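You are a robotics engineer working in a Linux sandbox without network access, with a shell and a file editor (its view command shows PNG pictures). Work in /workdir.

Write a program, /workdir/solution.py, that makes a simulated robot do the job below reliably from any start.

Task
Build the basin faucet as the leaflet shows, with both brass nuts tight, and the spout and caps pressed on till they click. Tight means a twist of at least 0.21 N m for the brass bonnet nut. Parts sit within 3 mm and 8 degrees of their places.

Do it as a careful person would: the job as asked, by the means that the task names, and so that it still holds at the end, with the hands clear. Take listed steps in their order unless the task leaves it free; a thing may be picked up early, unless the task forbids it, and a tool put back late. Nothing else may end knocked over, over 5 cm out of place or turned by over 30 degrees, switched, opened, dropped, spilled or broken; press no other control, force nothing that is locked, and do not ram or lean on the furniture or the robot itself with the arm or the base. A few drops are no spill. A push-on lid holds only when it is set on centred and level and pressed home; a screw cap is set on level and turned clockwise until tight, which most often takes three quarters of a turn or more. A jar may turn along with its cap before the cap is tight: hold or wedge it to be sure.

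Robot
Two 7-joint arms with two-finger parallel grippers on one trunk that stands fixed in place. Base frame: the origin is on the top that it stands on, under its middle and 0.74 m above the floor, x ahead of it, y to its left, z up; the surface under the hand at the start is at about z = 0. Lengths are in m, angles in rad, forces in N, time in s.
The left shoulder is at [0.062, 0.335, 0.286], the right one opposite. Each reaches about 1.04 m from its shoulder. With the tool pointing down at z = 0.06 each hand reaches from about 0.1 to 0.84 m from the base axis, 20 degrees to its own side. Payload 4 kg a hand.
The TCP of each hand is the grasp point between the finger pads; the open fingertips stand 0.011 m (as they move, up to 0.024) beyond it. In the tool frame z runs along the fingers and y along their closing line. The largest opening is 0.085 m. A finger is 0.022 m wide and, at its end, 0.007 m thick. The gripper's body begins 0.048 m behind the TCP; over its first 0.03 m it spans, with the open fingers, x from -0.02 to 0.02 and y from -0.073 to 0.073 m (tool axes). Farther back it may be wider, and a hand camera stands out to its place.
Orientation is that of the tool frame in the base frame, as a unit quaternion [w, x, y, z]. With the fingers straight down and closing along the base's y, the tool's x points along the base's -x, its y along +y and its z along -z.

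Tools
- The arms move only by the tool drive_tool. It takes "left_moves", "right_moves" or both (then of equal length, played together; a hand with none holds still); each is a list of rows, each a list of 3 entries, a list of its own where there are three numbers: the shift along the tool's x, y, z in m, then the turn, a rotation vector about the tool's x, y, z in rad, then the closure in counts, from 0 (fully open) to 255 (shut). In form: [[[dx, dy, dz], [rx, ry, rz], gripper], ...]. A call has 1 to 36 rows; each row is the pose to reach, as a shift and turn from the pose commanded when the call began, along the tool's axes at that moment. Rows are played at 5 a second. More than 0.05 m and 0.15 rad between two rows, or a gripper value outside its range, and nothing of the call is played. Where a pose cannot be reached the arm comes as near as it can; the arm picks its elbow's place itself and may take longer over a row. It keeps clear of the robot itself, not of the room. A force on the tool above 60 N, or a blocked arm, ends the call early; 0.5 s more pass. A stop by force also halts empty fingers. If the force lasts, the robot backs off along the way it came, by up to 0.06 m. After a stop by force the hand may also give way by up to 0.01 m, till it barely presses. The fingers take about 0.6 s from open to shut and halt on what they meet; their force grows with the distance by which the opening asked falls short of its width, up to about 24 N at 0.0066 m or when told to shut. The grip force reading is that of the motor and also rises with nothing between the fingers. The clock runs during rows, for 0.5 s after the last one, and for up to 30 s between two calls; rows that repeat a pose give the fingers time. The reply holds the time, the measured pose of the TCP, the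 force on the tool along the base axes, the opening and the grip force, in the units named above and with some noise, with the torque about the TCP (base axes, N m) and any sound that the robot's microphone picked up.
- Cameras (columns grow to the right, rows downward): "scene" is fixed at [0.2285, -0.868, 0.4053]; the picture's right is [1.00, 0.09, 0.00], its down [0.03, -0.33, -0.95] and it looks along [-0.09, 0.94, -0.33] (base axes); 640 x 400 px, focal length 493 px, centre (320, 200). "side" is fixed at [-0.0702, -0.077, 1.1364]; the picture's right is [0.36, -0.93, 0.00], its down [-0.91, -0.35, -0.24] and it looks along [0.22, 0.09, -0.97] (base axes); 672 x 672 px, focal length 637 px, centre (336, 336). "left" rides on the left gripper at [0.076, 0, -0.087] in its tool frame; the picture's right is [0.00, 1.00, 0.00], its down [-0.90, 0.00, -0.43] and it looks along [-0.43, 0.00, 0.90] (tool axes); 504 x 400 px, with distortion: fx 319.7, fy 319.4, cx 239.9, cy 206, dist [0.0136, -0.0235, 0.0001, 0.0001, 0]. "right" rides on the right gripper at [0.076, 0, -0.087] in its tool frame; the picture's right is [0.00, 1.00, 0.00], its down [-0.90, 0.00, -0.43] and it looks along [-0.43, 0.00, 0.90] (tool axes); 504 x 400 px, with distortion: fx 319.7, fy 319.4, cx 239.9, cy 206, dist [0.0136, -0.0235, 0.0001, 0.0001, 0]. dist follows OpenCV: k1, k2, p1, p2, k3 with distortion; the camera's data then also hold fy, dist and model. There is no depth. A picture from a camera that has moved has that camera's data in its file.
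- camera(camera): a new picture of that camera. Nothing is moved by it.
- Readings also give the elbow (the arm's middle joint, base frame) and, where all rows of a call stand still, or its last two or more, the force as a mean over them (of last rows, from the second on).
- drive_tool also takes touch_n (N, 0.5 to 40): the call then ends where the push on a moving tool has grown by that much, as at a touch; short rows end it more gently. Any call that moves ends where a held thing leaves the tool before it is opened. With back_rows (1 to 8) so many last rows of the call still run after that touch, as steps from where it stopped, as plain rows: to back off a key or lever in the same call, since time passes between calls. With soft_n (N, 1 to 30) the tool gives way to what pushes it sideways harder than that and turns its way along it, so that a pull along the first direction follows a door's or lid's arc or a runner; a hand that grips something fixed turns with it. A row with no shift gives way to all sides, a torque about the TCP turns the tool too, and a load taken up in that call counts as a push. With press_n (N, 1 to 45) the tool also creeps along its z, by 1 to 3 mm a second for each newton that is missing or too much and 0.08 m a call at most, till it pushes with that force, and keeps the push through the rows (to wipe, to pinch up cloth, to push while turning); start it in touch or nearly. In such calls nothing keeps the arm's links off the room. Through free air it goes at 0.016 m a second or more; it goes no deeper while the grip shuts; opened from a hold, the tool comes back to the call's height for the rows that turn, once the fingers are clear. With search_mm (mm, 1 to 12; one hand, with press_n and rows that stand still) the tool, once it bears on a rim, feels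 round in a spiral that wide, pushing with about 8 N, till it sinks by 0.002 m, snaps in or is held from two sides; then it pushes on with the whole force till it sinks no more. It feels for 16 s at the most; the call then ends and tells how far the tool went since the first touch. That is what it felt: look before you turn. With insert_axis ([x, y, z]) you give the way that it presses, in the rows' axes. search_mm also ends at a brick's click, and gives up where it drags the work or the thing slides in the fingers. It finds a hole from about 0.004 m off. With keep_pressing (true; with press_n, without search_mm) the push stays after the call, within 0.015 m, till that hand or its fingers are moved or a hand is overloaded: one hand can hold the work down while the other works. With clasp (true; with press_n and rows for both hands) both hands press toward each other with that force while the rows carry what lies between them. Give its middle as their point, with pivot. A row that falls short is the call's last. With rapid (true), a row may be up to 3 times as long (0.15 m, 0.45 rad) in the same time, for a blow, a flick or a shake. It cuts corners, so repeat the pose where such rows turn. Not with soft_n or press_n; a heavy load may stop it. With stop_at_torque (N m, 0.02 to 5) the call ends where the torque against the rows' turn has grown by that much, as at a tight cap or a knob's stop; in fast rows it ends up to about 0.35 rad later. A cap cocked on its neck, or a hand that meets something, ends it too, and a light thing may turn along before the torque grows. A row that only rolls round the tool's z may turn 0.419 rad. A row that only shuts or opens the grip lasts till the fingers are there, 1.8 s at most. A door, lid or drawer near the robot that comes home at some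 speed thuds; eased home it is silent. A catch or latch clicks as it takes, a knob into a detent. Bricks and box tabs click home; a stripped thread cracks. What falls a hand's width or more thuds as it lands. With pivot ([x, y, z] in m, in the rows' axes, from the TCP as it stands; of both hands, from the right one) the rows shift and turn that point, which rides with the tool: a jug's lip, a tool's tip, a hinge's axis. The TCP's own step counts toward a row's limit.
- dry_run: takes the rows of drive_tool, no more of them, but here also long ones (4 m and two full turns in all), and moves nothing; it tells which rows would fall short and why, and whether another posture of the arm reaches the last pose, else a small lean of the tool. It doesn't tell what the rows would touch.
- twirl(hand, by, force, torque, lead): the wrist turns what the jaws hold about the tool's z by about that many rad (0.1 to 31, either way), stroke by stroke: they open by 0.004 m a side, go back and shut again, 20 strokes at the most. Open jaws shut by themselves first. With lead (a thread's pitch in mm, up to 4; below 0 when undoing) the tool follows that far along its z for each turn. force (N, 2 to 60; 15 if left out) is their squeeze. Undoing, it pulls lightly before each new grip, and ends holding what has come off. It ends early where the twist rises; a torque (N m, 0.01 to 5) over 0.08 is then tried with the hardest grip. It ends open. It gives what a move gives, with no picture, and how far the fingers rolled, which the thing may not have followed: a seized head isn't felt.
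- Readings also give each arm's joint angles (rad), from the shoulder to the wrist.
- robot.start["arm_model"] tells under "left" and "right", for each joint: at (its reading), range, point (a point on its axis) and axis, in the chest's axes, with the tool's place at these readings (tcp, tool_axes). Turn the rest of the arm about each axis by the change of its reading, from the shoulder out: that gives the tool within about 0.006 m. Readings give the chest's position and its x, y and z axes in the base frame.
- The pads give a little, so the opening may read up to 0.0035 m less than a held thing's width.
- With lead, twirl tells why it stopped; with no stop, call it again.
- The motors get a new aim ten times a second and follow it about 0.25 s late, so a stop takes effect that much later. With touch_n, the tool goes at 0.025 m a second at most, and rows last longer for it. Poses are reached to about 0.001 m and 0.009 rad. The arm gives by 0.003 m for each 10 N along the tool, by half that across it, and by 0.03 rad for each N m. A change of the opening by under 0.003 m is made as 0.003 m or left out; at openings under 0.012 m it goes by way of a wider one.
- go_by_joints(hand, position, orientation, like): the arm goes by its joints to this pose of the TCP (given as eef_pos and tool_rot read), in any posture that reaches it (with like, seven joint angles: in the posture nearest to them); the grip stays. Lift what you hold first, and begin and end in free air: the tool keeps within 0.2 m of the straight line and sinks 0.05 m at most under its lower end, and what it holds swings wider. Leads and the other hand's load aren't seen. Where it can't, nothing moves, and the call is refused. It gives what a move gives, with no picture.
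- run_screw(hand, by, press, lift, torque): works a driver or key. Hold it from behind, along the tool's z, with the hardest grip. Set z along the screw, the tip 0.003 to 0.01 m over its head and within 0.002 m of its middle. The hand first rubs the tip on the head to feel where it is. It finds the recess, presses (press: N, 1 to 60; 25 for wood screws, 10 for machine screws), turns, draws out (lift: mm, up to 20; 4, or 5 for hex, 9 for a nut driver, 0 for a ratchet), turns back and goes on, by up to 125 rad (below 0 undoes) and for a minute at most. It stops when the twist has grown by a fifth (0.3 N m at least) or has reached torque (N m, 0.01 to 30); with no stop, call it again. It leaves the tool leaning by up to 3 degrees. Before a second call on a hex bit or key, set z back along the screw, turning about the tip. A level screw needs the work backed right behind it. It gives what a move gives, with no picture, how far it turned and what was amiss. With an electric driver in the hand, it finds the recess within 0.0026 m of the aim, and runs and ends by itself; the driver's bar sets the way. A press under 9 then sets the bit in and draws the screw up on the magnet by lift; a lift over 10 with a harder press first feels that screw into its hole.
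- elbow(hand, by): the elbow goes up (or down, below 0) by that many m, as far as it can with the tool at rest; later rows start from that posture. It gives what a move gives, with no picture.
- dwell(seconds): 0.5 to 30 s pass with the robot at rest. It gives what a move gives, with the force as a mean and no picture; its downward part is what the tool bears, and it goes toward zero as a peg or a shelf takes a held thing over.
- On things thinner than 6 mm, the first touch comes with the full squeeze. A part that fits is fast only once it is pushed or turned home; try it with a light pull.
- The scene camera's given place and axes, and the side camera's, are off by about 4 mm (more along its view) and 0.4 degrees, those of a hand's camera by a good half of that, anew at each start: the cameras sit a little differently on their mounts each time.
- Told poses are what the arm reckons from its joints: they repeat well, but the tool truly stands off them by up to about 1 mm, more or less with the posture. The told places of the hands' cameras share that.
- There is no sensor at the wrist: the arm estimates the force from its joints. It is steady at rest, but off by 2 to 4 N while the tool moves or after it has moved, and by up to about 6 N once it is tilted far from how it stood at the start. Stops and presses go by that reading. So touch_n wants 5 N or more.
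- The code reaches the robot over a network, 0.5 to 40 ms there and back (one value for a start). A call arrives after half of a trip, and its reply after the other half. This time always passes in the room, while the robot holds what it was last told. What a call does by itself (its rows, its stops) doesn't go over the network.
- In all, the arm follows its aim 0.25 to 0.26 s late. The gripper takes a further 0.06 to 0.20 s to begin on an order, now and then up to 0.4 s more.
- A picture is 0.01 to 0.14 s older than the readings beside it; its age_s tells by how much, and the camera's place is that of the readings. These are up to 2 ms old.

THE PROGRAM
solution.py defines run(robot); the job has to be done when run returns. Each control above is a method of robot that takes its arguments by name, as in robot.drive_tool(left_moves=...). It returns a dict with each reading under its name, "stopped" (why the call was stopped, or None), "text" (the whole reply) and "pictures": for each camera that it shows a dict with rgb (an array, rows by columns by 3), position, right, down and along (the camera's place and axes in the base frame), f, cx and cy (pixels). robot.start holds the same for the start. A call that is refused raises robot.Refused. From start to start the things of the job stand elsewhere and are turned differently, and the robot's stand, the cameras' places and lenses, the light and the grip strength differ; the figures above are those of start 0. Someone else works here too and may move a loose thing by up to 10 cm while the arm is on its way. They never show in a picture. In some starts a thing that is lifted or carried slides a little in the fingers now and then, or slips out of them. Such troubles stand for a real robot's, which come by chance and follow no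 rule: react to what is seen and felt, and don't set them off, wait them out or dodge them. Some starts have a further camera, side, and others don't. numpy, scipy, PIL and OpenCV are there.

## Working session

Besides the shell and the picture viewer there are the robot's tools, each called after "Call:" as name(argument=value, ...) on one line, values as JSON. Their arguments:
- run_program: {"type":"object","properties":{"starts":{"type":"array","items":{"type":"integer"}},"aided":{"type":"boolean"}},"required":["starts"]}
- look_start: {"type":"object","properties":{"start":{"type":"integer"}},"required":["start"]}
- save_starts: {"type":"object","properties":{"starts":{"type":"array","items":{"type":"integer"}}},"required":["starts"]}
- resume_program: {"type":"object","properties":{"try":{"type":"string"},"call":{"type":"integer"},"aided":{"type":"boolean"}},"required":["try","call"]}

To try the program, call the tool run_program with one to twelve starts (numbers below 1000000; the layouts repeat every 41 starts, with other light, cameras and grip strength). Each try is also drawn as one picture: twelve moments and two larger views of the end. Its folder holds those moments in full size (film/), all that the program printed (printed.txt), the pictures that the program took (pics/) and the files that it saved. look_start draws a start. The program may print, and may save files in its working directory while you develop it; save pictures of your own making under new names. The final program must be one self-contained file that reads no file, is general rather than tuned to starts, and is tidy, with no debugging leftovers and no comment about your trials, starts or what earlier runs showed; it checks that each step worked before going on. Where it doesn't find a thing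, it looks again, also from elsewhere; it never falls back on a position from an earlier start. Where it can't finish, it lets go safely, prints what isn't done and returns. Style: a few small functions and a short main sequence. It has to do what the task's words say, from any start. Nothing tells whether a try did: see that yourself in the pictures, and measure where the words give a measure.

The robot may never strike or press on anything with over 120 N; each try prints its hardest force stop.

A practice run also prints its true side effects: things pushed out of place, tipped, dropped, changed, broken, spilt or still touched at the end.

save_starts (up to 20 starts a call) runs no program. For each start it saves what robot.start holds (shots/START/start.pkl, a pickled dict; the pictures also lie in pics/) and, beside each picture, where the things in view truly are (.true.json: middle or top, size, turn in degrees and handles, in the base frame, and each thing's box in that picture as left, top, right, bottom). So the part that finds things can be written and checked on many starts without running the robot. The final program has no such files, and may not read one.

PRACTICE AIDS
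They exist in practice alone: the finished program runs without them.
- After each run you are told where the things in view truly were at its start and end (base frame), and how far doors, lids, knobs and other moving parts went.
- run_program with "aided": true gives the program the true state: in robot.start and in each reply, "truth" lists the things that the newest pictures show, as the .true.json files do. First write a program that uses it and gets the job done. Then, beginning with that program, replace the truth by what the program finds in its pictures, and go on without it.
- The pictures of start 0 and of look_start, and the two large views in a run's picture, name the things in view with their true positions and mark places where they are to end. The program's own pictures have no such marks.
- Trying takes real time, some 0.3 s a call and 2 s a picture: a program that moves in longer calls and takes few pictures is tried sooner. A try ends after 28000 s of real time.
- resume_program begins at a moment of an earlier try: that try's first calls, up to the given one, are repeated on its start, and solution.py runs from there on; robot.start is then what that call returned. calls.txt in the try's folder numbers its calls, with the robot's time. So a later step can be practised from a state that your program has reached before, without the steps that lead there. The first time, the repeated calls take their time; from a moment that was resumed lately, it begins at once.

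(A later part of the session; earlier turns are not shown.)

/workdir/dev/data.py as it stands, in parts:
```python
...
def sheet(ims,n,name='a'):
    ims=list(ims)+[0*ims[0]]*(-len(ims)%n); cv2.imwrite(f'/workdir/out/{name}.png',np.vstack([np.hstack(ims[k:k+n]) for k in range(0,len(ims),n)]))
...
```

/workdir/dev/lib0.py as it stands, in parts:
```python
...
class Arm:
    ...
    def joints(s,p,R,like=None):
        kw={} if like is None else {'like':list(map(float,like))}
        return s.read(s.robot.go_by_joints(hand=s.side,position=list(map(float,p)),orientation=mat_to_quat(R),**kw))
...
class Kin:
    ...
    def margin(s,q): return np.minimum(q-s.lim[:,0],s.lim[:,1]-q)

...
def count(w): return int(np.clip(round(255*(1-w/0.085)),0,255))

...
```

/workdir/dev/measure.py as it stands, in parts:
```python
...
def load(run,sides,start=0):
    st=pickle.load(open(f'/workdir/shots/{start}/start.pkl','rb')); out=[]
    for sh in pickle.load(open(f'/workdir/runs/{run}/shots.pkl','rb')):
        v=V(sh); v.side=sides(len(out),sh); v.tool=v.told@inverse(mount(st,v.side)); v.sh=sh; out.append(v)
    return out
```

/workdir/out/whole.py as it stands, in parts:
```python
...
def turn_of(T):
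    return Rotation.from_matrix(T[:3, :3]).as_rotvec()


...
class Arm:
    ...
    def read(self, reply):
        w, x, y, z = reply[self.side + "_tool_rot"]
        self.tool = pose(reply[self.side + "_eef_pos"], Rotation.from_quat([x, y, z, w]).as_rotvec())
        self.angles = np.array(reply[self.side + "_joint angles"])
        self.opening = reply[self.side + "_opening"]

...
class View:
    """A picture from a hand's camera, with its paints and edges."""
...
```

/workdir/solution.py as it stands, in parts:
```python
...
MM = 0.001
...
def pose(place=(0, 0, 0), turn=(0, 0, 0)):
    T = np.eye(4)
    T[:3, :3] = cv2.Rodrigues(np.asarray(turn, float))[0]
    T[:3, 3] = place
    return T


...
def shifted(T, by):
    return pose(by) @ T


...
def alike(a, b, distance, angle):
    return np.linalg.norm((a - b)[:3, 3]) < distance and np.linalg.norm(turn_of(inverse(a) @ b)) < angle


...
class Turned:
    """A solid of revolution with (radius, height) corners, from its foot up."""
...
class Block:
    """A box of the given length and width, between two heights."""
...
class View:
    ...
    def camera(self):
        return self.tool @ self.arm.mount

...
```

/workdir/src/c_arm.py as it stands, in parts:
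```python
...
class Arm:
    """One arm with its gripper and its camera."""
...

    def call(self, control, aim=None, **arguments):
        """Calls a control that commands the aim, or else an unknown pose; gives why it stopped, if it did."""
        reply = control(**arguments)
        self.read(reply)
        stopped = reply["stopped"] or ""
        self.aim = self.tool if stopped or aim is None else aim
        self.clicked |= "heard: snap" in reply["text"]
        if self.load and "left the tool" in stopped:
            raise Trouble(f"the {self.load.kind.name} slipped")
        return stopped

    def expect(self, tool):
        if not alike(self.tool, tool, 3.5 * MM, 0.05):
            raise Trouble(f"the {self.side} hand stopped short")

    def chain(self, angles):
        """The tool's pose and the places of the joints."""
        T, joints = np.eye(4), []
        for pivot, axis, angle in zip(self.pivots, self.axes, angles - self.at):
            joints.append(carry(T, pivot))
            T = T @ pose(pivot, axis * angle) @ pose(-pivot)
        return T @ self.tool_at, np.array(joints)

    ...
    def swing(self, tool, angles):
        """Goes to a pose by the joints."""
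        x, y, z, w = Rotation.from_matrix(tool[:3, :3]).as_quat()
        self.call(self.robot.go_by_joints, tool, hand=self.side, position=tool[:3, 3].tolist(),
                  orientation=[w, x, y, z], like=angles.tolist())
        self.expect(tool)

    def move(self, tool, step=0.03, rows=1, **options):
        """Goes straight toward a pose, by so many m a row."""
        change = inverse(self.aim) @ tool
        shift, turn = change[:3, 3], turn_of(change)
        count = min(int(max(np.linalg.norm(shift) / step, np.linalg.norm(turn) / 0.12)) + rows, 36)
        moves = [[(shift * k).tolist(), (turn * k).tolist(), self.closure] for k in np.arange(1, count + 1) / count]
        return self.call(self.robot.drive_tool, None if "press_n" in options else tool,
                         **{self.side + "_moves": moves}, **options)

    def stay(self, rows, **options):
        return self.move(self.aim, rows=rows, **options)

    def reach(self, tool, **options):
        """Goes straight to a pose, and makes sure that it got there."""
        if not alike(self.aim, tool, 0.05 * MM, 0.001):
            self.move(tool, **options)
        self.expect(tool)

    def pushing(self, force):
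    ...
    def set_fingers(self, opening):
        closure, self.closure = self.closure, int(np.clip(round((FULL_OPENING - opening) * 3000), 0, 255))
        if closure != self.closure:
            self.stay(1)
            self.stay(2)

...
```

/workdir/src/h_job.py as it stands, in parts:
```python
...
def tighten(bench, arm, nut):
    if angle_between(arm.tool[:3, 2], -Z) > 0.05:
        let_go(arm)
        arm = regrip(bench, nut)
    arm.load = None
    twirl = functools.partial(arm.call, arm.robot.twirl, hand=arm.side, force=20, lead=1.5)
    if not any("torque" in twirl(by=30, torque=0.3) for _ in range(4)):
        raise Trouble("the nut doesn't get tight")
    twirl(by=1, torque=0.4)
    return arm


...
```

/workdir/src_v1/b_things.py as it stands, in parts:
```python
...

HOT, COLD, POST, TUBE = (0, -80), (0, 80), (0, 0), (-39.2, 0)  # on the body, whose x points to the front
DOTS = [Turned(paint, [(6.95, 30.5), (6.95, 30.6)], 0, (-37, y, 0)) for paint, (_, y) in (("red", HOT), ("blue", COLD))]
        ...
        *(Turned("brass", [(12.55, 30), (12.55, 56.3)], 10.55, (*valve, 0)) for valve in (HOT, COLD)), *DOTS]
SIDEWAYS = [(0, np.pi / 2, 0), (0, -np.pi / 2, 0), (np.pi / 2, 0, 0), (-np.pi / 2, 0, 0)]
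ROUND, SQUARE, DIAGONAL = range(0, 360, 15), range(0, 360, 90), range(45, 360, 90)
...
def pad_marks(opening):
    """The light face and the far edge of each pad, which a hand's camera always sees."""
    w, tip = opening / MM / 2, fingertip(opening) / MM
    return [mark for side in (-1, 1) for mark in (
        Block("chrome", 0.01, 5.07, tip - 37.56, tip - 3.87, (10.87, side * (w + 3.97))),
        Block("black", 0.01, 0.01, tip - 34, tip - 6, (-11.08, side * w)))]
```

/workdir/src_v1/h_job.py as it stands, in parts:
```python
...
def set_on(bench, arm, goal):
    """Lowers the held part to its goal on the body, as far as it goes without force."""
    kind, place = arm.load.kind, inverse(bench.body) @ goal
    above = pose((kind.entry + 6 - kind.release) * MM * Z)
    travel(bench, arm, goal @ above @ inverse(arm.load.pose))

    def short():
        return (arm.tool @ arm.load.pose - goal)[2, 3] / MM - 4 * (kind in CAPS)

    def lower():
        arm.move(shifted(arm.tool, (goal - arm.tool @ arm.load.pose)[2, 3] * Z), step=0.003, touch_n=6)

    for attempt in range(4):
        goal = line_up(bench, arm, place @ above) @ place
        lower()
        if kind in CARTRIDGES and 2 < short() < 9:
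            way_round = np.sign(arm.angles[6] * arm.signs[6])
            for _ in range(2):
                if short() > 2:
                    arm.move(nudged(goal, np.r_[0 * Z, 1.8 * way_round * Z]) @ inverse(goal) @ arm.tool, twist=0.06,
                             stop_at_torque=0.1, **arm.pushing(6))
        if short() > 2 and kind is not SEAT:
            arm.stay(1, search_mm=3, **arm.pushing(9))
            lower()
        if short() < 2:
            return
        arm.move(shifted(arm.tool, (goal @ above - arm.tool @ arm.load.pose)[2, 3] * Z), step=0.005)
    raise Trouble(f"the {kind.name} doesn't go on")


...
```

View /workdir/out/a.png

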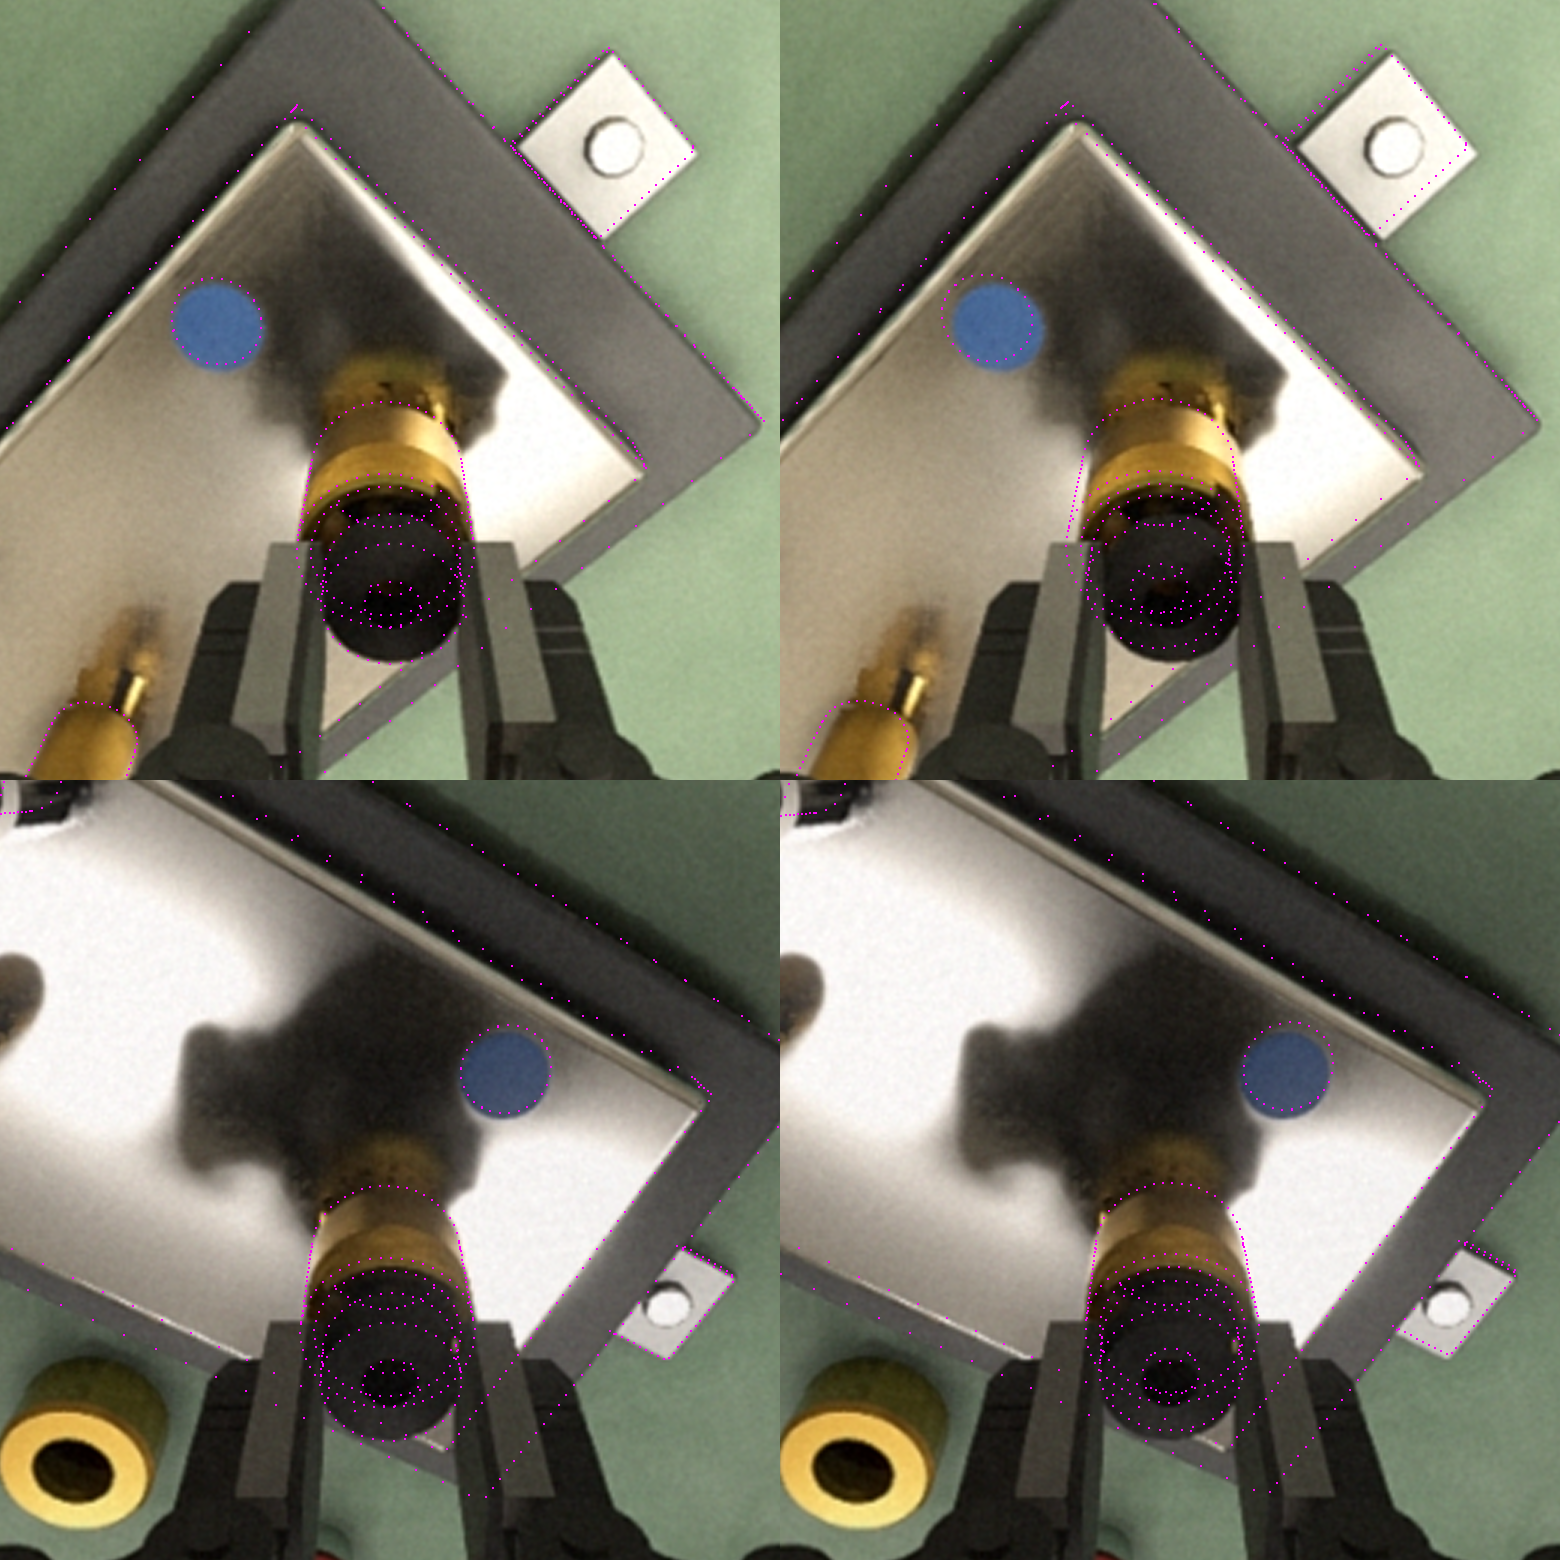

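```bash
cd /workdir/dev && cat ba.py; python - <<'E'
import json,glob
for s in (0,1,2,17):
    for f in sorted(glob.glob(f'/workdir/shots/{s}/pics/*left.json'))[:1]:
        d=json.load(open(f)); print(s,{k:v for k,v in d.items() if k in('f','fy','cx','cy','dist')})
E
```

```text
from data import *
import scipy.sparse as sp, scipy.sparse.linalg as spl
def true_body(R):
    b=R.body; yaw=np.round(bearing(b[:3,0])/(np.pi/2))*np.pi/2
    p=np.array([.51,.045]) if abs(np.sin(yaw))>.5 else np.array([.305,np.round(b[1,3]/.01)*.01])
    return pose((*p,0),yaw*Z)
def body_of(d):
    return [Block("black", d['bl'], d['bw'], 0, d['bt'], (d['bx'], 0)), Block("chrome", d['pl'], d['pw'], d['bt'], d['pt'], (d['px'], 0)),
        *(Block("chrome", d['tl'], d['tw'], 0, d['tt'], (d['tx'], s*(d['bw']+d['tw'])/2)) for s in(-1,1)),
        Turned("brass", [(d['por'], 30), (d['por'], d['pot'])]),
        Turned("chrome", [(d['tur'], 30), (d['tur'], d['tut'])], d['tui'], (d['tux'],0, 0)),
        *(Turned("brass", [(d['vr'], 30), (d['vr'], d['vt'])], d['vi'], (0,s*d['vy'], 0)) for s in (-1,1)),
        *(Turned(paint, [(d['dr'], d['dz']-.01), (d['dr'], d['dz'])], 0, (d['dx'], s*d['dy'], 0)) for paint, s in (("red", -1), ("blue", 1)))]
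def pads_of(d,opening):
    w, tip = opening / MM / 2, fingertip(opening) / MM
    return [mark for side in (-1, 1) for mark in (
        Block("chrome", 0.01, d['fw'], tip - d['f0'], tip - d['f1'], (d['fx'], side * (w + d['fy']))),
        Block("black", 0.01, 0.01, tip - 34, tip - 6, (-d['gx'], side * (w + d['gy']))))]
D0=dict(bl=106.4,bw=259.5,bt=17.5,bx=-8.4,pl=80.2,pw=222.3,pt=30,px=-8.8,tl=24,tw=22,tt=2,tx=-8.4,por=8.3,pot=68.5,tur=5.5,tut=52.7,tui=3.65,tux=-38.5,vr=12.45,vt=56,vi=10.7,vy=80,dr=7,dz=30.3,dx=-37,dy=80,
        fw=5.1,f0=37.3,f1=3.4,fx=10.95,fy=4.12,gx=10.95,gy=.09)
SG={k:1.5 for k in D0}; SG.update(vy=.01,pt=.2,dz=.3,fx=.3,gx=.3,tl=3,tw=3)
PK=('fw','f0','f1','fx','fy','gx','gy')
if __name__=='__main__':
    items=[]; mounts={}
    for name in sys.argv[1:]:
        R=Run(name); tb=true_body(R); print(name,tb[:3,3]); last=None; n=0
        for i,x in enumerate(R.V):
            tag=(x['step'],x['stack'][-1])
            if x['step']>9 or (x['stack'][-1]=='survey' and i>13) or (tag==last and i>13): continue
            last=tag; v=R.view(i); scr=[s for p in R.fitted[:x['step']] for s in p.solids]
            if x['load']: scr+=placed(unp(x['load']).kind.shape,v.tool@x['load'][2])
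            if x['stack'][-1]=='check': scr+=unp(x['part']).solids
            v.paints=v.paints[:1,:1]; v.edges=None
            items.append([v,(name,x['side']),tb,scr,np.zeros(6),inverse(tb)@R.body,x]); mounts.setdefault((name,x['side']),[v.arm,v.arm.mount.copy(),v.arm.told_mount,np.zeros(6)])
    keys=list(D0); d=dict(D0); MK=list(mounts); nd=len(keys); N=nd+6*len(MK)+6*len(items); print(len(items),'views')
    MS=play((2.5,)*3,(.35,)*3); TS=play((.45,)*3,(.04,)*3)
    def obs(v,make,T,scr,held,ks):
        eye=v.camera[:3,3]; S=Sight.__new__(Sight); S.view=v; S.held=held; sh=placed(make(d),T)
        S.screens=[*sh,*scr,*(placed(fingers(v.opening),v.tool) if held else [])]; step=.0012 if held else .002
        P,W=edges_of(sh,eye,step); seen=S.showing(P); P0=P[seen]
        if len(P0)<5: return None
        px=v.pixels(P0); nr=unit(v.pixels(P0+1e-4*W[seen])-px)@[[0,1],[-1,0]]; J={}
        for k in ks:
            for e in(1e-3,-1e-3):
                Q=next(edges_of(placed(make({**d,k:d[k]+e}),T),eye,step))
                if len(Q)==len(P): J[keys.index(k)]=((v.pixels(Q[seen])-px)*nr).sum(1)/e*SG[k]; break
        return P0,px,nr,J
    for it,reach in enumerate((5,4,3,3,2,2,1.5,1.5)):
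        H=np.eye(N); g=-np.r_[[(d[k]-D0[k])/SG[k] for k in keys],np.concatenate([(lambda c:np.r_[c[:3,3]/.0025,turn_of(c)/np.radians(.35)])(inverse(mounts[m][2])@mounts[m][0].mount) for m in MK]),np.concatenate([i[4] for i in items])]; res=[[],[]]
        for j,(v,m,tb,scr,a,off,x) in enumerate(items):
            v.tool=nudged(x['tool'],a@TS); mi=nd+6*MK.index(m); ti=nd+6*len(MK)+6*j; cam=v.camera
            for held,o in enumerate((obs(v,body_of,tb@off if it==0 else tb,scr,False,[k for k in keys if k not in PK]),obs(v,lambda d:pads_of(d,v.opening),v.tool,scr,True,PK))):
                if o is None: continue
                P0,px,nr,J=o; gaps,w=v.edge_gaps(px,nr,reach); w=w/(1+(gaps/(.35*reach))**2)**2*(.3 if held else 1); res[held].append(gaps[w>.1])
                if it==0 and not held: gaps=gaps+((px-v.pixels(carry(tb@inverse(tb@off),P0)))*nr).sum(1)
                for k in range(6):
                    c2=cam@nudged(np.eye(4),MS[k]*.01); J[mi+k]=((v.pixels(carry(cam@inverse(c2),P0))-px)*nr).sum(1)*100
                    if not held: c2=nudged(v.tool,TS[k]*.01)@v.arm.mount; J[ti+k]=((v.pixels(carry(cam@inverse(c2),P0))-px)*nr).sum(1)*100
                ix=np.array(list(J)); A=np.array(list(J.values())); H[np.ix_(ix,ix)]+=A*w@A.T; g[ix]+=A*w@gaps
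        s=np.linalg.solve(H,g)
        for i,k in enumerate(keys): d[k]+=s[i]*SG[k]
        for i,m in enumerate(MK): mounts[m][0].mount=mounts[m][0].mount@nudged(np.eye(4),s[nd+6*i:nd+6*i+6]@MS)
        for j,i in enumerate(items): i[4]+=s[nd+6*len(MK)+6*j:][:6]
        print(it,[round(np.concatenate(r).std(),3) for r in res],flush=True)
    print({k:round(float(v),2) for k,v in d.items()}); np.set_printoptions(precision=2)
    for m in MK:
        a,m0,told,_=mounts[m]; c=inverse(m0)@a.mount; c2=inverse(told)@a.mount; E=np.array([i[4]@TS for i in items if i[1]==m])
        print(m,'vs survey',c[:3,3]*1e3,np.degrees(turn_of(c)),'vs told',c2[:3,3]*1e3,np.degrees(turn_of(c2)),'tool err',E[:,:3].mean(0)*1e3,E[:,:3].std(0)*1e3,np.degrees(E[:,3:].std(0)))
    pickle.dump((d,{m:mounts[m][0].mount for m in MK}),open('../out/ba.pkl','wb'))
0 {'f': 319.7, 'cx': 239.9, 'cy': 206.0, 'fy': 319.4, 'dist': [0.0136, -0.0235, 0.0001, 0.0001, 0]}
1 {'f': 319.7, 'cx': 239.9, 'cy': 206.0, 'fy': 319.4, 'dist': [0.0136, -0.0235, 0.0001, 0.0001, 0]}
2 {'f': 319.7, 'cx': 239.9, 'cy': 206.0, 'fy': 319.4, 'dist': [0.0136, -0.0235, 0.0001, 0.0001, 0]}
17 {'f': 319.7, 'cx': 239.9, 'cy': 206.0, 'fy': 319.4, 'dist': [0.0136, -0.0235, 0.0001, 0.0001, 0]}
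```

```bash
cd /workdir/dev && python - <<'E'
s=open('ba.py').read()
s=s.replace("p=np.array([.51,.045]) if abs(np.sin(yaw))>.5 else np.array([.305,np.round(b[1,3]/.01)*.01])","p=np.round(b[:2,3]*200)/200")
s=s.replace("D0=dict(bl=106.4,bw=259.5,bt=17.5,bx=-8.4,pl=80.2,pw=222.3,pt=30,px=-8.8,tl=24,tw=22,tt=2,tx=-8.4,por=8.3,pot=68.5,tur=5.5,tut=52.7,tui=3.65,tux=-38.5,vr=12.45,vt=56,vi=10.7,vy=80,dr=7,dz=30.3,dx=-37,dy=80,","D0=dict(bl=106.3,bw=258.9,bt=18,bx=-8.55,pl=80.4,pw=221.4,pt=29.8,px=-9.4,tl=22.6,tw=21.8,tt=2.9,tx=-7.8,por=8.3,pot=68.2,tur=5.2,tut=52.3,tui=3.8,tux=-39.2,vr=12.55,vt=56.3,vi=10.55,vy=80,dr=6.95,dz=30.5,dx=-37,dy=80,")
s=s.replace("(x['stack'][-1]=='survey' and i>13) or (tag==last and i>13)","(x['stack'][-1]=='survey' and i>21) or (tag==last and i>21) or (i>21 and x['stack'][-1] not in('line_up','check'))")
s=s.replace("N=nd+6*len(MK)+6*len(items);","N0=nd+6*len(MK)+6*len(items); N=N0+5*len(MK); LI=np.zeros((len(MK),5)); LS=np.array([.015,.003,3,3,.01])*float(os.environ.get('L',1)); L0=items[0][0].lens.copy();")
s=s.replace("np.concatenate([i[4] for i in items])];","np.concatenate([i[4] for i in items]),LI.ravel()];")
s=s.replace("            for held,o in enumerate(","            li=LI[MK.index(m)]*LS; v.li=li\n            for held,o in enumerate(")
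s=s.replace("                ix=np.array(list(J))","                u=px-L0[:2,2]; r2=(u**2).sum(1)/320**2\n                for k,dd in enumerate((u,u*(0,1),0*u+(1,0),0*u+(0,1),u*r2[:,None])): J[N0+5*MK.index(m)+k]=(dd*nr).sum(1)*LS[k]\n                ix=np.array(list(J))")
s=s.replace("        print(it,","        LI+=s[N0:].reshape(-1,5)\n        print(it,")
s=s.replace("if __name__=='__main__':","""_px=View.pixels
def pixels(v,P):
    p=_px(v,P); li=getattr(v,'li',None)
    if li is None: return p
    u=p-v.lens[:2,2]; r2=np.minimum((u**2).sum(-1,keepdims=True)/320**2,2)
    return p+u*li[0]+u*(0,li[1])+li[2:4]+u*r2*li[4]
View.pixels=pixels
if __name__=='__main__':""")
s=s.replace("print(m,'vs survey',c[:3,3]*1e3,np.degrees(turn_of(c)),'vs told',c2[:3,3]*1e3,np.degrees(turn_of(c2)),'tool err',E[:,:3].mean(0)*1e3,E[:,:3].std(0)*1e3,np.degrees(E[:,3:].std(0)))","print(m[0][-3:],m[1][0],'lens',LI[MK.index(m)]*LS*(100,100,1,1,100),'vs told',c2[:3,3]*1e3,np.degrees(turn_of(c2)),'tool',E[:,:3].mean(0)*1e3,E[:,:3].std(0)*1e3)")
s=s.replace("{m:mounts[m][0].mount for m in MK})","{m:mounts[m][0].mount for m in MK},dict(zip(MK,LI*LS)))")
open('ba2.py','w').write(s)
E
(L=0.001 python ba2.py 019_start101 019_start109 019_start110 019_start104 019_start100 019_start107 > ../out/ba_fix.txt 2>&1 &) ; time python ba2.py 019_start101 019_start109 019_start110 019_start104 019_start100 019_start107 | tail -15; sleep 5; tail -15 ../out/ba_fix.txt
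```

```text
6 [np.float64(0.325), np.float64(0.201)]
7 [np.float64(0.323), np.float64(0.199)]
{'bl': 106.68, 'bw': 259.59, 'bt': 17.51, 'bx': -8.38, 'pl': 80.35, 'pw': 222.6, 'pt': 28.98, 'px': -9.4, 'tl': 22.55, 'tw': 21.62, 'tt': 2.92, 'tx': -7.66, 'por': 8.26, 'pot': 68.14, 'tur': 4.56, 'tut': 52.58, 'tui': 4.25, 'tux': -39.13, 'vr': 12.71, 'vt': 56.7, 'vi': 10.55, 'vy': 79.99, 'dr': 6.94, 'dz': 30.78, 'dx': -36.9, 'dy': 79.95, 'fw': 5.07, 'f0': 37.64, 'f1': 3.8, 'fx': 11.74, 'fy': 4.04, 'gx': 10.15, 'gy': 0.02}
101 l lens [-0.25 -0.04  0.4  -0.15 -0.09] vs told [-0.18  0.45  4.12] [ 0.32 -0.24  0.24] tool [ 0.71  0.16 -0.01] [0.51 0.18 0.13]
101 r lens [-0.09  0.08  0.09 -0.33 -0.17] vs told [ 1.29  1.72 -3.13] [-0.27 -0.17 -0.21] tool [0.21 0.45 0.04] [0.24 0.35 0.14]
109 l lens [-0.22 -0.03 -0.41  0.22  0.06] vs told [-2.15  0.17  2.21] [0.06 0.07 0.11] tool [-0.27 -0.48 -0.07] [0.29 0.3  0.27]
109 r lens [-0.04  0.1   0.16 -0.36 -0.21] vs told [-2.24  2.48 -2.62] [-0.19 -0.04 -0.01] tool [-0.3   0.21 -0.03] [0.25 0.2  0.16]
110 l lens [-0.19 -0.17  0.36 -0.48 -0.04] vs told [0.21 1.48 0.77] [ 0.32  0.09 -0.08] tool [0.76 0.24 0.05] [0.61 0.27 0.17]
110 r lens [-0.26 -0.02  0.11  0.   -0.1 ] vs told [ 2.58 -0.28  0.86] [ 0.07 -0.14 -0.16] tool [0.38 0.18 0.08] [0.42 0.28 0.18]
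104 l lens [-0.22 -0.06 -1.17 -0.   -0.13] vs told [-0.44  0.41  3.51] [-0.08 -0.13 -0.21] tool [ 0.12 -0.45 -0.02] [0.25 0.42 0.16]
104 r lens [-0.28  0.02 -1.16 -0.51 -0.04] vs told [ 0.98  0.49 -4.3 ] [-0.11 -0.02  0.02] tool [ 0.53 -0.12  0.02] [0.44 0.26 0.14]
100 l lens [-0.11 -0.07 -0.58  0.45 -0.07] vs told [1.72 3.39 7.02] [ 0.08  0.14 -0.1 ] tool [0.82 0.28 0.07] [0.51 0.22 0.18]
100 r lens [-0.2   0.07 -0.42 -1.24 -0.07] vs told [ 0.12 -1.52  3.93] [ 0.06 -0.25 -0.26] tool [-0.04  0.24  0.04] [0.27 0.24 0.12]
107 l lens [-0.25 -0.01  1.22 -0.53  0.11] vs told [0.21 1.23 1.98] [-0.02  0.22 -0.08] tool [0.68 0.24 0.04] [0.39 0.28 0.14]
107 r lens [-0.02 -0.03  0.35  0.52 -0.32] vs told [ 2.02  0.19 -8.65] [-0.24  0.17  0.06] tool [ 0.03  0.33 -0.01] [0.3  0.37 0.17]
6 [np.float64(0.327), np.float64(0.201)]
7 [np.float64(0.325), np.float64(0.199)]
{'bl': 106.63, 'bw': 259.42, 'bt': 17.5, 'bx': -8.38, 'pl': 80.31, 'pw': 222.49, 'pt': 28.96, 'px': -9.4, 'tl': 22.54, 'tw': 21.6, 'tt': 2.9, 'tx': -7.64, 'por': 8.26, 'pot': 68.12, 'tur': 4.54, 'tut': 52.61, 'tui': 4.27, 'tux': -39.11, 'vr': 12.71, 'vt': 56.64, 'vi': 10.55, 'vy': 79.99, 'dr': 6.93, 'dz': 30.75, 'dx': -36.88, 'dy': 79.92, 'fw': 5.07, 'f0': 37.82, 'f1': 3.96, 'fx': 11.81, 'fy': 4.05, 'gx': 10.1, 'gy': 0.03}
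101 l lens [-0. -0.  0. -0. -0.] vs told [-0.25  0.49  3.64] [ 0.3  -0.27  0.24] tool [0.75 0.16 0.04] [0.51 0.18 0.13]
101 r lens [ 0.  0.  0.  0. -0.] vs told [ 1.29  1.73 -3.42] [-0.32 -0.19 -0.21] tool [ 0.18  0.47 -0.02] [0.26 0.38 0.13]
109 l lens [-0. -0. -0.  0.  0.] vs told [-2.13  0.17  1.84] [0.1  0.13 0.11] tool [-0.27 -0.5  -0.1 ] [0.3  0.28 0.26]
109 r lens [ 0.  0.  0. -0. -0.] vs told [-2.24  2.48 -2.85] [-0.24 -0.07 -0.03] tool [-0.33  0.25 -0.07] [0.24 0.2  0.17]
110 l lens [-0. -0.  0. -0. -0.] vs told [0.14 1.58 0.39] [ 0.26  0.06 -0.09] tool [0.78 0.23 0.11] [0.61 0.25 0.16]
110 r lens [-0. -0. -0. -0. -0.] vs told [ 2.6  -0.24  0.37] [ 0.08 -0.16 -0.16] tool [0.38 0.19 0.13] [0.39 0.26 0.18]
104 l lens [-0. -0. -0.  0. -0.] vs told [-0.37  0.45  3.05] [-0.06  0.03 -0.19] tool [ 0.11 -0.49 -0.03] [0.27 0.42 0.19]
104 r lens [-0. -0. -0. -0. -0.] vs told [ 1.15  0.56 -4.82] [-0.17  0.09  0.02] tool [ 0.54 -0.16  0.09] [0.44 0.29 0.16]
100 l lens [ 0. -0. -0.  0.  0.] vs told [1.74 3.36 6.74] [ 0.14  0.22 -0.08] tool [ 0.83  0.27 -0.  ] [0.49 0.22 0.17]
100 r lens [-0.  0. -0. -0. -0.] vs told [ 0.19 -1.45  3.61] [-0.11 -0.22 -0.26] tool [-0.04  0.21  0.12] [0.27 0.23 0.11]
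107 l lens [-0. -0.  0. -0. -0.] vs told [0.09 1.27 1.6 ] [-0.11  0.08 -0.09] tool [0.75 0.23 0.07] [0.39 0.27 0.16]
107 r lens [ 0.  0.  0.  0. -0.] vs told [ 2.02  0.19 -8.97] [-0.15  0.11  0.06] tool [ 0.02  0.34 -0.11] [0.32 0.36 0.14]
real	6m3.373s
user	5m57.610s
sys	0m2.373s
```

```bash
cd /workdir
python - <<'E'
def sub(f,a,b):
    s=open(f).read(); assert s.count(a)==1,(f,a,s.count(a)); open(f,'w').write(s.replace(a,b))
f='/workdir/src/b_things.py'
s=open(f).read(); a=s.index('HOT, COLD, POST'); b=s.index('SIDEWAYS =')
s=s[:a]+'''HOT, COLD, POST, TUBE = (0, -80), (0, 80), (0, 0), (-39.1, 0)  # on the body, whose x points to the front
DOTS = [Turned(paint, [(6.95, 30.7), (6.95, 30.8)], 0, (-36.9, y, 0)) for paint, (_, y) in (("red", HOT), ("blue", COLD))]
BODY = [Block("black", 106.6, 259.4, 0, 17.5, (-8.4, 0)), Block("chrome", 80.3, 222.5, 17.5, 29, (-9.4, 0)),
        *(Block("chrome", 22.5, 21.6, 0, 2.9, (-7.65, y)) for y in (-140.5, 140.5)),
        Turned("brass", [(8.3, 30), (8.3, 68.1)]), Turned("chrome", [(5.2, 30), (5.2, 52.5)], 3.8, (*TUBE, 0)),
        *(Turned("brass", [(12.7, 30), (12.7, 56.6)], 10.55, (*valve, 0)) for valve in (HOT, COLD)), *DOTS]
'''+s[b:]
open(f,'w').write(s)
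sub(f,'Block("chrome", 0.01, 5.07, tip - 37.56, tip - 3.87, (10.87, side * (w + 3.97)))','Block("chrome", 0.01, 5.07, tip - 37.8, tip - 3.95, (11.8, side * (w + 4.05)))')
sub(f,'(-11.08, side * w)','(-10.1, side * w)')
f='/workdir/src/c_arm.py'
sub(f,'''    def call(self, control, aim=None, **arguments):
        """Calls a control that commands the aim, or else an unknown pose; gives why it stopped, if it did."""''','''    def call(self, control, aim, **arguments):
        """Calls a control that is to take the hand to aim; gives why it stopped, if it did."""''')
sub(f,"self.aim = self.tool if stopped or aim is None else aim","self.aim = aim if alike(self.tool, aim, 1.3 * MM, 0.02) and not stopped else self.tool")
sub(f,'''        return self.call(self.robot.drive_tool, None if "press_n" in options else tool,
                         **{self.side + "_moves": moves}, **options)''','''        return self.call(self.robot.drive_tool, tool, **{self.side + "_moves": moves}, **options)''')
sub(f,'''        if not alike(self.aim, tool, 0.05 * MM, 0.001):
            self.move(tool, **options)
        self.expect(tool)
''','''        for _ in range(2):
            if alike(self.aim, tool, 0.05 * MM, 0.001) or self.move(tool, **options):
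                break
        self.expect(tool)
''')
sub(f,'''        """Goes to a pose by the joints."""
        x, y, z, w = Rotation.from_matrix(tool[:3, :3]).as_quat()
        self.call(self.robot.go_by_joints, tool, hand=self.side, position=tool[:3, 3].tolist(),
                  orientation=[w, x, y, z], like=angles.tolist())
        self.expect(tool)
''','''        """Goes to a pose by the joints, in halves where that way is much bowed, and straight where it is refused."""
        half = (self.angles + angles) / 2
        halfway = self.chain(half)[0]
        if np.linalg.norm((halfway - (self.tool + tool) / 2)[:3, 3]) < 0.14:
            x, y, z, w = Rotation.from_matrix(tool[:3, :3]).as_quat()
            with contextlib.suppress(self.robot.Refused):
                self.call(self.robot.go_by_joints, tool, hand=self.side, position=tool[:3, 3].tolist(),
                          orientation=[w, x, y, z], like=angles.tolist())
                return self.expect(tool)
        if abs(angles - half).max() < 0.15:
            return self.reach(tool)
        self.swing(halfway, half)
        self.swing(tool, angles)
''')
sub('/workdir/src/h_job.py',"functools.partial(arm.call, arm.robot.twirl, hand","functools.partial(arm.call, arm.robot.twirl, arm.aim, hand")
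E
cat > dev/x2.py <<'E'


def run(robot):
    np.set_printoptions(precision=1, suppress=True, linewidth=200)
    import pickle
    arms = {s: Arm(robot, s) for s in ('left', 'right')}; out = open('log.txt', 'w'); pics = []
    def seats(r): return [t for t in r['truth'] if t['name'] == 'rubber seat']
    c = min((np.array(t['centre']) for t in seats(robot.start)), key=lambda c: abs(np.linalg.norm(c[:2] - (.062, .335)) - .4))
    arm = arms['left']; D = pose(turn=np.pi * Y)
    def see():
        arm.call(robot.dwell, arm.aim, seconds=.5); r = robot.camera(camera='left'); pics.append(r['pictures']['left']['rgb'])
        return min(seats(r), key=lambda t: np.linalg.norm(t['centre'] - arm.tool[:3, 3]))
    def rel(t): return '%s t%2d o%.1f' % ((np.array(t['centre']) - arm.tool[:3, 3]) * 1e3 - (0, 0, 4 - tips - 24.3), t['tilt'], arm.opening * 1e3)
    arm.reach(shifted(pose(c), .3 * Z) @ D); arm.set_fingers(.033)
    for tips, sq in itertools.product((4.5, 3.2, 1.8), (18.7, 18.3, 17.2, 14, 0)):
        T = pose((*c[:2], (tips + 24.3) * MM)) @ D; arm.reach(shifted(T, .03 * Z)); arm.reach(T, step=.005)
        arm.set_fingers(sq * MM); a = rel(see())
        arm.move(shifted(T, .08 * Z), step=.01); arm.move(shifted(T, (.05, 0, .1))); arm.move(shifted(T, .03 * Z)); arm.stay(15); b = rel(see())
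        arm.move(shifted(T, .001 * Z), step=.005); arm.set_fingers(.033); arm.move(shifted(T, .03 * Z), step=.01); c = np.array(see()['centre']); pics.pop()
        print(tips, sq, '|', a, '|', b, file=out, flush=True)
    cv2.imwrite('sheet.png', np.vstack([np.hstack([p[160:290, 190:290, ::-1] for p in pics[k:k + 10]]) for k in range(0, 30, 10)]))
E
cat src/*.py dev/x2.py > solution.py
```

```text
(no output)
```

Call:
run_program(starts=[101,110], aided=true)

```text
start 101: the program ran to its end; ended at 303 s after 268 calls; force stops 0; side effects: none; picture: runs/020_start101/film.png
truly, at the start (base frame, m): rubber seat middle [0.216, -0.044, 0.004], turned -134.0 degrees; red valve cartridge middle [0.353, 0.038, 0.031], turned -149.0 degrees; chrome valve cover middle [0.29, 0.118, 0.021], turned -73.0 degrees; cross handle middle [0.277, -0.459, 0.01], turned -87.0 degrees; rubber seat middle [0.414, -0.107, 0.004], turned -35.0 degrees; blue valve cartridge middle [0.11, 0.006, 0.031], turned -156.0 degrees; chrome valve cover middle [0.11, 0.221, 0.021], turned -150.0 degrees; cross handle middle [0.275, -0.654, 0.01], turned 88.0 degrees; nylon bushing middle [0.149, -0.539, 0.005], turned 140.0 degrees; chrome spout collar middle [0.222, -0.384, 0.007], turned -163.0 degrees; drain lift rod middle [0.464, 0.131, 0.062], turned -82.0 degrees; brass bonnet nut middle [0.237, 0.316, 0.009], turned -101.0 degrees; red index cap middle [0.196, -0.277, 0.007], turned -87.0 degrees; brass bonnet nut middle [0.373, 0.19, 0.009], turned 132.0 degrees; blue index cap middle [0.411, -0.195, 0.007], turned -178.0 degrees; chrome spout middle [0.466, -0.445, 0.019], turned -12.0 degrees
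truly, at the end (base frame, m): rubber seat middle [0.217, -0.038, 0.004], turned -135.0 degrees; red valve cartridge middle [0.353, 0.038, 0.031], turned -149.0 degrees; chrome valve cover middle [0.29, 0.118, 0.021], turned -73.0 degrees; cross handle middle [0.277, -0.459, 0.01], turned -87.0 degrees; rubber seat middle [0.414, -0.107, 0.004], turned -35.0 degrees; blue valve cartridge middle [0.11, 0.006, 0.031], turned -156.0 degrees; chrome valve cover middle [0.11, 0.221, 0.021], turned -150.0 degrees; cross handle middle [0.275, -0.654, 0.01], turned 88.0 degrees; nylon bushing middle [0.149, -0.539, 0.005], turned 140.0 degrees; chrome spout collar middle [0.222, -0.384, 0.007], turned -163.0 degrees; drain lift rod middle [0.464, 0.131, 0.062], turned -82.0 degrees; brass bonnet nut middle [0.237, 0.316, 0.009], turned -101.0 degrees; red index cap middle [0.196, -0.277, 0.007], turned -87.0 degrees; brass bonnet nut middle [0.373, 0.19, 0.009], turned 132.0 degrees; blue index cap middle [0.411, -0.195, 0.007], turned -178.0 degrees; chrome spout middle [0.466, -0.445, 0.019], turned -12.0 degrees

start 110: the program ran to its end; ended at 308 s after 266 calls; force stops 0; side effects: none; picture: runs/020_start110/film.png
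truly, at the start (base frame, m): rubber seat middle [0.364, 0.218, 0.004], turned 176.0 degrees; red valve cartridge middle [0.433, -0.102, 0.031], turned 168.0 degrees; chrome valve cover middle [0.152, -0.015, 0.021], turned 88.0 degrees; cross handle middle [0.156, -0.155, 0.01], turned -89.0 degrees; rubber seat middle [0.494, 0.261, 0.004], turned 141.0 degrees; blue valve cartridge middle [0.375, 0.104, 0.031], turned -157.0 degrees; chrome valve cover middle [0.084, 0.091, 0.021], turned -87.0 degrees; cross handle middle [0.32, -0.647, 0.01], turned -40.0 degrees; nylon bushing middle [0.362, -0.416, 0.005], turned -148.0 degrees; chrome spout collar middle [0.41, -0.23, 0.007], turned -36.0 degrees; drain lift rod middle [0.432, 0.13, 0.062], turned -92.0 degrees; brass bonnet nut middle [0.539, 0.17, 0.009], turned 130.0 degrees; red index cap middle [0.297, -0.564, 0.007], turned -113.0 degrees; brass bonnet nut middle [0.434, -0.027, 0.009], turned -90.0 degrees; blue index cap middle [0.239, -0.193, 0.007], turned -17.0 degrees; chrome spout middle [0.175, -0.508, 0.013], turned -119.0 degrees
truly, at the end (base frame, m): rubber seat middle [0.364, 0.218, 0.004], turned 176.0 degrees; red valve cartridge middle [0.433, -0.102, 0.031], turned 168.0 degrees; chrome valve cover middle [0.152, -0.015, 0.021], turned 88.0 degrees; cross handle middle [0.156, -0.155, 0.01], turned -89.0 degrees; rubber seat middle [0.559, 0.235, 0.004], turned 135.0 degrees; blue valve cartridge middle [0.375, 0.104, 0.031], turned -157.0 degrees; chrome valve cover middle [0.084, 0.091, 0.021], turned -87.0 degrees; cross handle middle [0.32, -0.647, 0.01], turned -40.0 degrees; nylon bushing middle [0.362, -0.416, 0.005], turned -148.0 degrees; chrome spout collar middle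 [0.41, -0.23, 0.007], turned -36.0 degrees; drain lift rod middle [0.432, 0.13, 0.062], turned -92.0 degrees; brass bonnet nut middle [0.539, 0.17, 0.009], turned 130.0 degrees; red index cap middle [0.297, -0.564, 0.007], turned -113.0 degrees; brass bonnet nut middle [0.434, -0.027, 0.009], turned -90.0 degrees; blue index cap middle [0.239, -0.193, 0.007], turned -17.0 degrees; chrome spout middle [0.175, -0.508, 0.013], turned -119.0 degrees
```

```bash
cd /workdir; cat runs/020_start*/log.txt; python -c "
import cv2,numpy as np
im=cv2.imread('runs/020_start101/sheet.png'); cv2.imwrite('out/a.png',np.clip(cv2.resize(im,None,fx=1.8,fy=1.8,interpolation=cv2.INTER_CUBIC)*1.5,0,255))"
```

```text
4.5 18.7 | [ 0.2 -0.2  0. ] t 0 o18.9 | [ -0.3   1.  -30.1] t 0 o18.9
4.5 18.3 | [-0.2  0.3  0.5] t 0 o18.5 | [-0.7 -0.1  1.1] t 0 o18.5
4.5 17.2 | [ 0.3 -0.2 -0.1] t 0 o18.1 | [0.9 0.2 0.1] t 0 o18.1
4.5 14 | [0.2 0.6 0.6] t 0 o16.8 | [-0.1  0.3  1.4] t 0 o16.8
4.5 0 | [0.  0.8 1.1] t 0 o15.5 | [0.  0.5 1. ] t 0 o15.5
3.2 18.7 | [-0.1  0.4  0.5] t 0 o18.9 | [ -0.2   0.7 -30. ] t 0 o18.9
3.2 18.3 | [ 0.1 -0.4  1.1] t 4 o18.5 | [0.1 0.  0.7] t 4 o18.5
3.2 17.2 | [ 0.   0.6 -0.2] t 1 o16.0 | [ 1.  -0.3  0.2] t 1 o16.0
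3.2 14 | [ 0.  -0.1  1.2] t 0 o16.8 | [ 0.5 -0.1  1.4] t 0 o16.8
3.2 0 | [0.4 0.  1.4] t 0 o15.5 | [0.3 0.9 0.8] t 0 o15.5
1.8 18.7 | [0.1 0.7 0.2] t 0 o18.9 | [ -0.2   0.5 -30.1] t 0 o18.9
1.8 18.3 | [0.  0.1 1.1] t 3 o18.5 | [-0.1  0.7  1. ] t 3 o18.5
1.8 17.2 | [0.1 0.2 0.1] t 0 o18.1 | [-0.1 -0.1  0. ] t 0 o18.1
1.8 14 | [0.  0.6 1.3] t 1 o16.8 | [0.  0.1 0.8] t 1 o16.8
1.8 0 | [-0.3  0.   0.4] t 0 o15.5 | [0.  0.  0.7] t 0 o15.5
4.5 18.7 | [ 67.1 -28.9   0.3] t 0 o18.4 | [ 67.6 -28.9 -29.8] t 0 o18.4
4.5 18.3 | [-0.5  0.4  1.6] t 4 o18.7 | [-0.5 -0.4  2. ] t 3 o18.7
4.5 17.2 | [0.2 0.7 2. ] t 9 o18.0 | [0.6 0.6 1.5] t 9 o18.0
4.5 14 | [0.4 0.  0.6] t 4 o16.7 | [0.1 0.  0.7] t 4 o16.7
4.5 0 | [-0.8 -0.1  1. ] t 0 o14.8 | [ 0.2 -0.3  0.9] t 0 o14.8
3.2 18.7 | [ 0.3 -0.4  0.2] t 0 o18.7 | [  0.4   0.6 -30.2] t 0 o18.7
3.2 18.3 | [0.  0.8 0.1] t 0 o18.4 | [-0.2  0.   0.9] t 0 o18.4
3.2 17.2 | [0.7 0.1 1.4] t 0 o18.0 | [1.  0.1 1. ] t 0 o18.0
3.2 14 | [0.3 0.8 1.4] t 0 o16.7 | [0.3 0.6 1.6] t 0 o16.7
3.2 0 | [0.5 0.6 0. ] t 1 o14.8 | [ 1.3 -0.1  0.4] t 1 o14.8
1.8 18.7 | [0.7 0.1 0.1] t 0 o18.7 | [  0.5   0.2 -29.9] t 0 o18.7
1.8 18.3 | [0.5 0.  0.3] t 0 o18.4 | [ 0.3 -0.1 -0.1] t 0 o18.4
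1.8 17.2 | [0.4 0.  0.9] t 1 o18.0 | [0.2 0.7 0.6] t 1 o18.0
1.8 14 | [0.2 0.2 1.4] t 4 o17.3 | [0.4 0.  1.8] t 4 o17.3
1.8 0 | [0.  0.  1.5] t 0 o14.8 | [-0.5  0.2  0.6] t 0 o14.8[ WARN:0@0.119] global loadsave.cpp:1063 imwrite_ Unsupported depth image for selected encoder is fallbacked to CV_8U.
```

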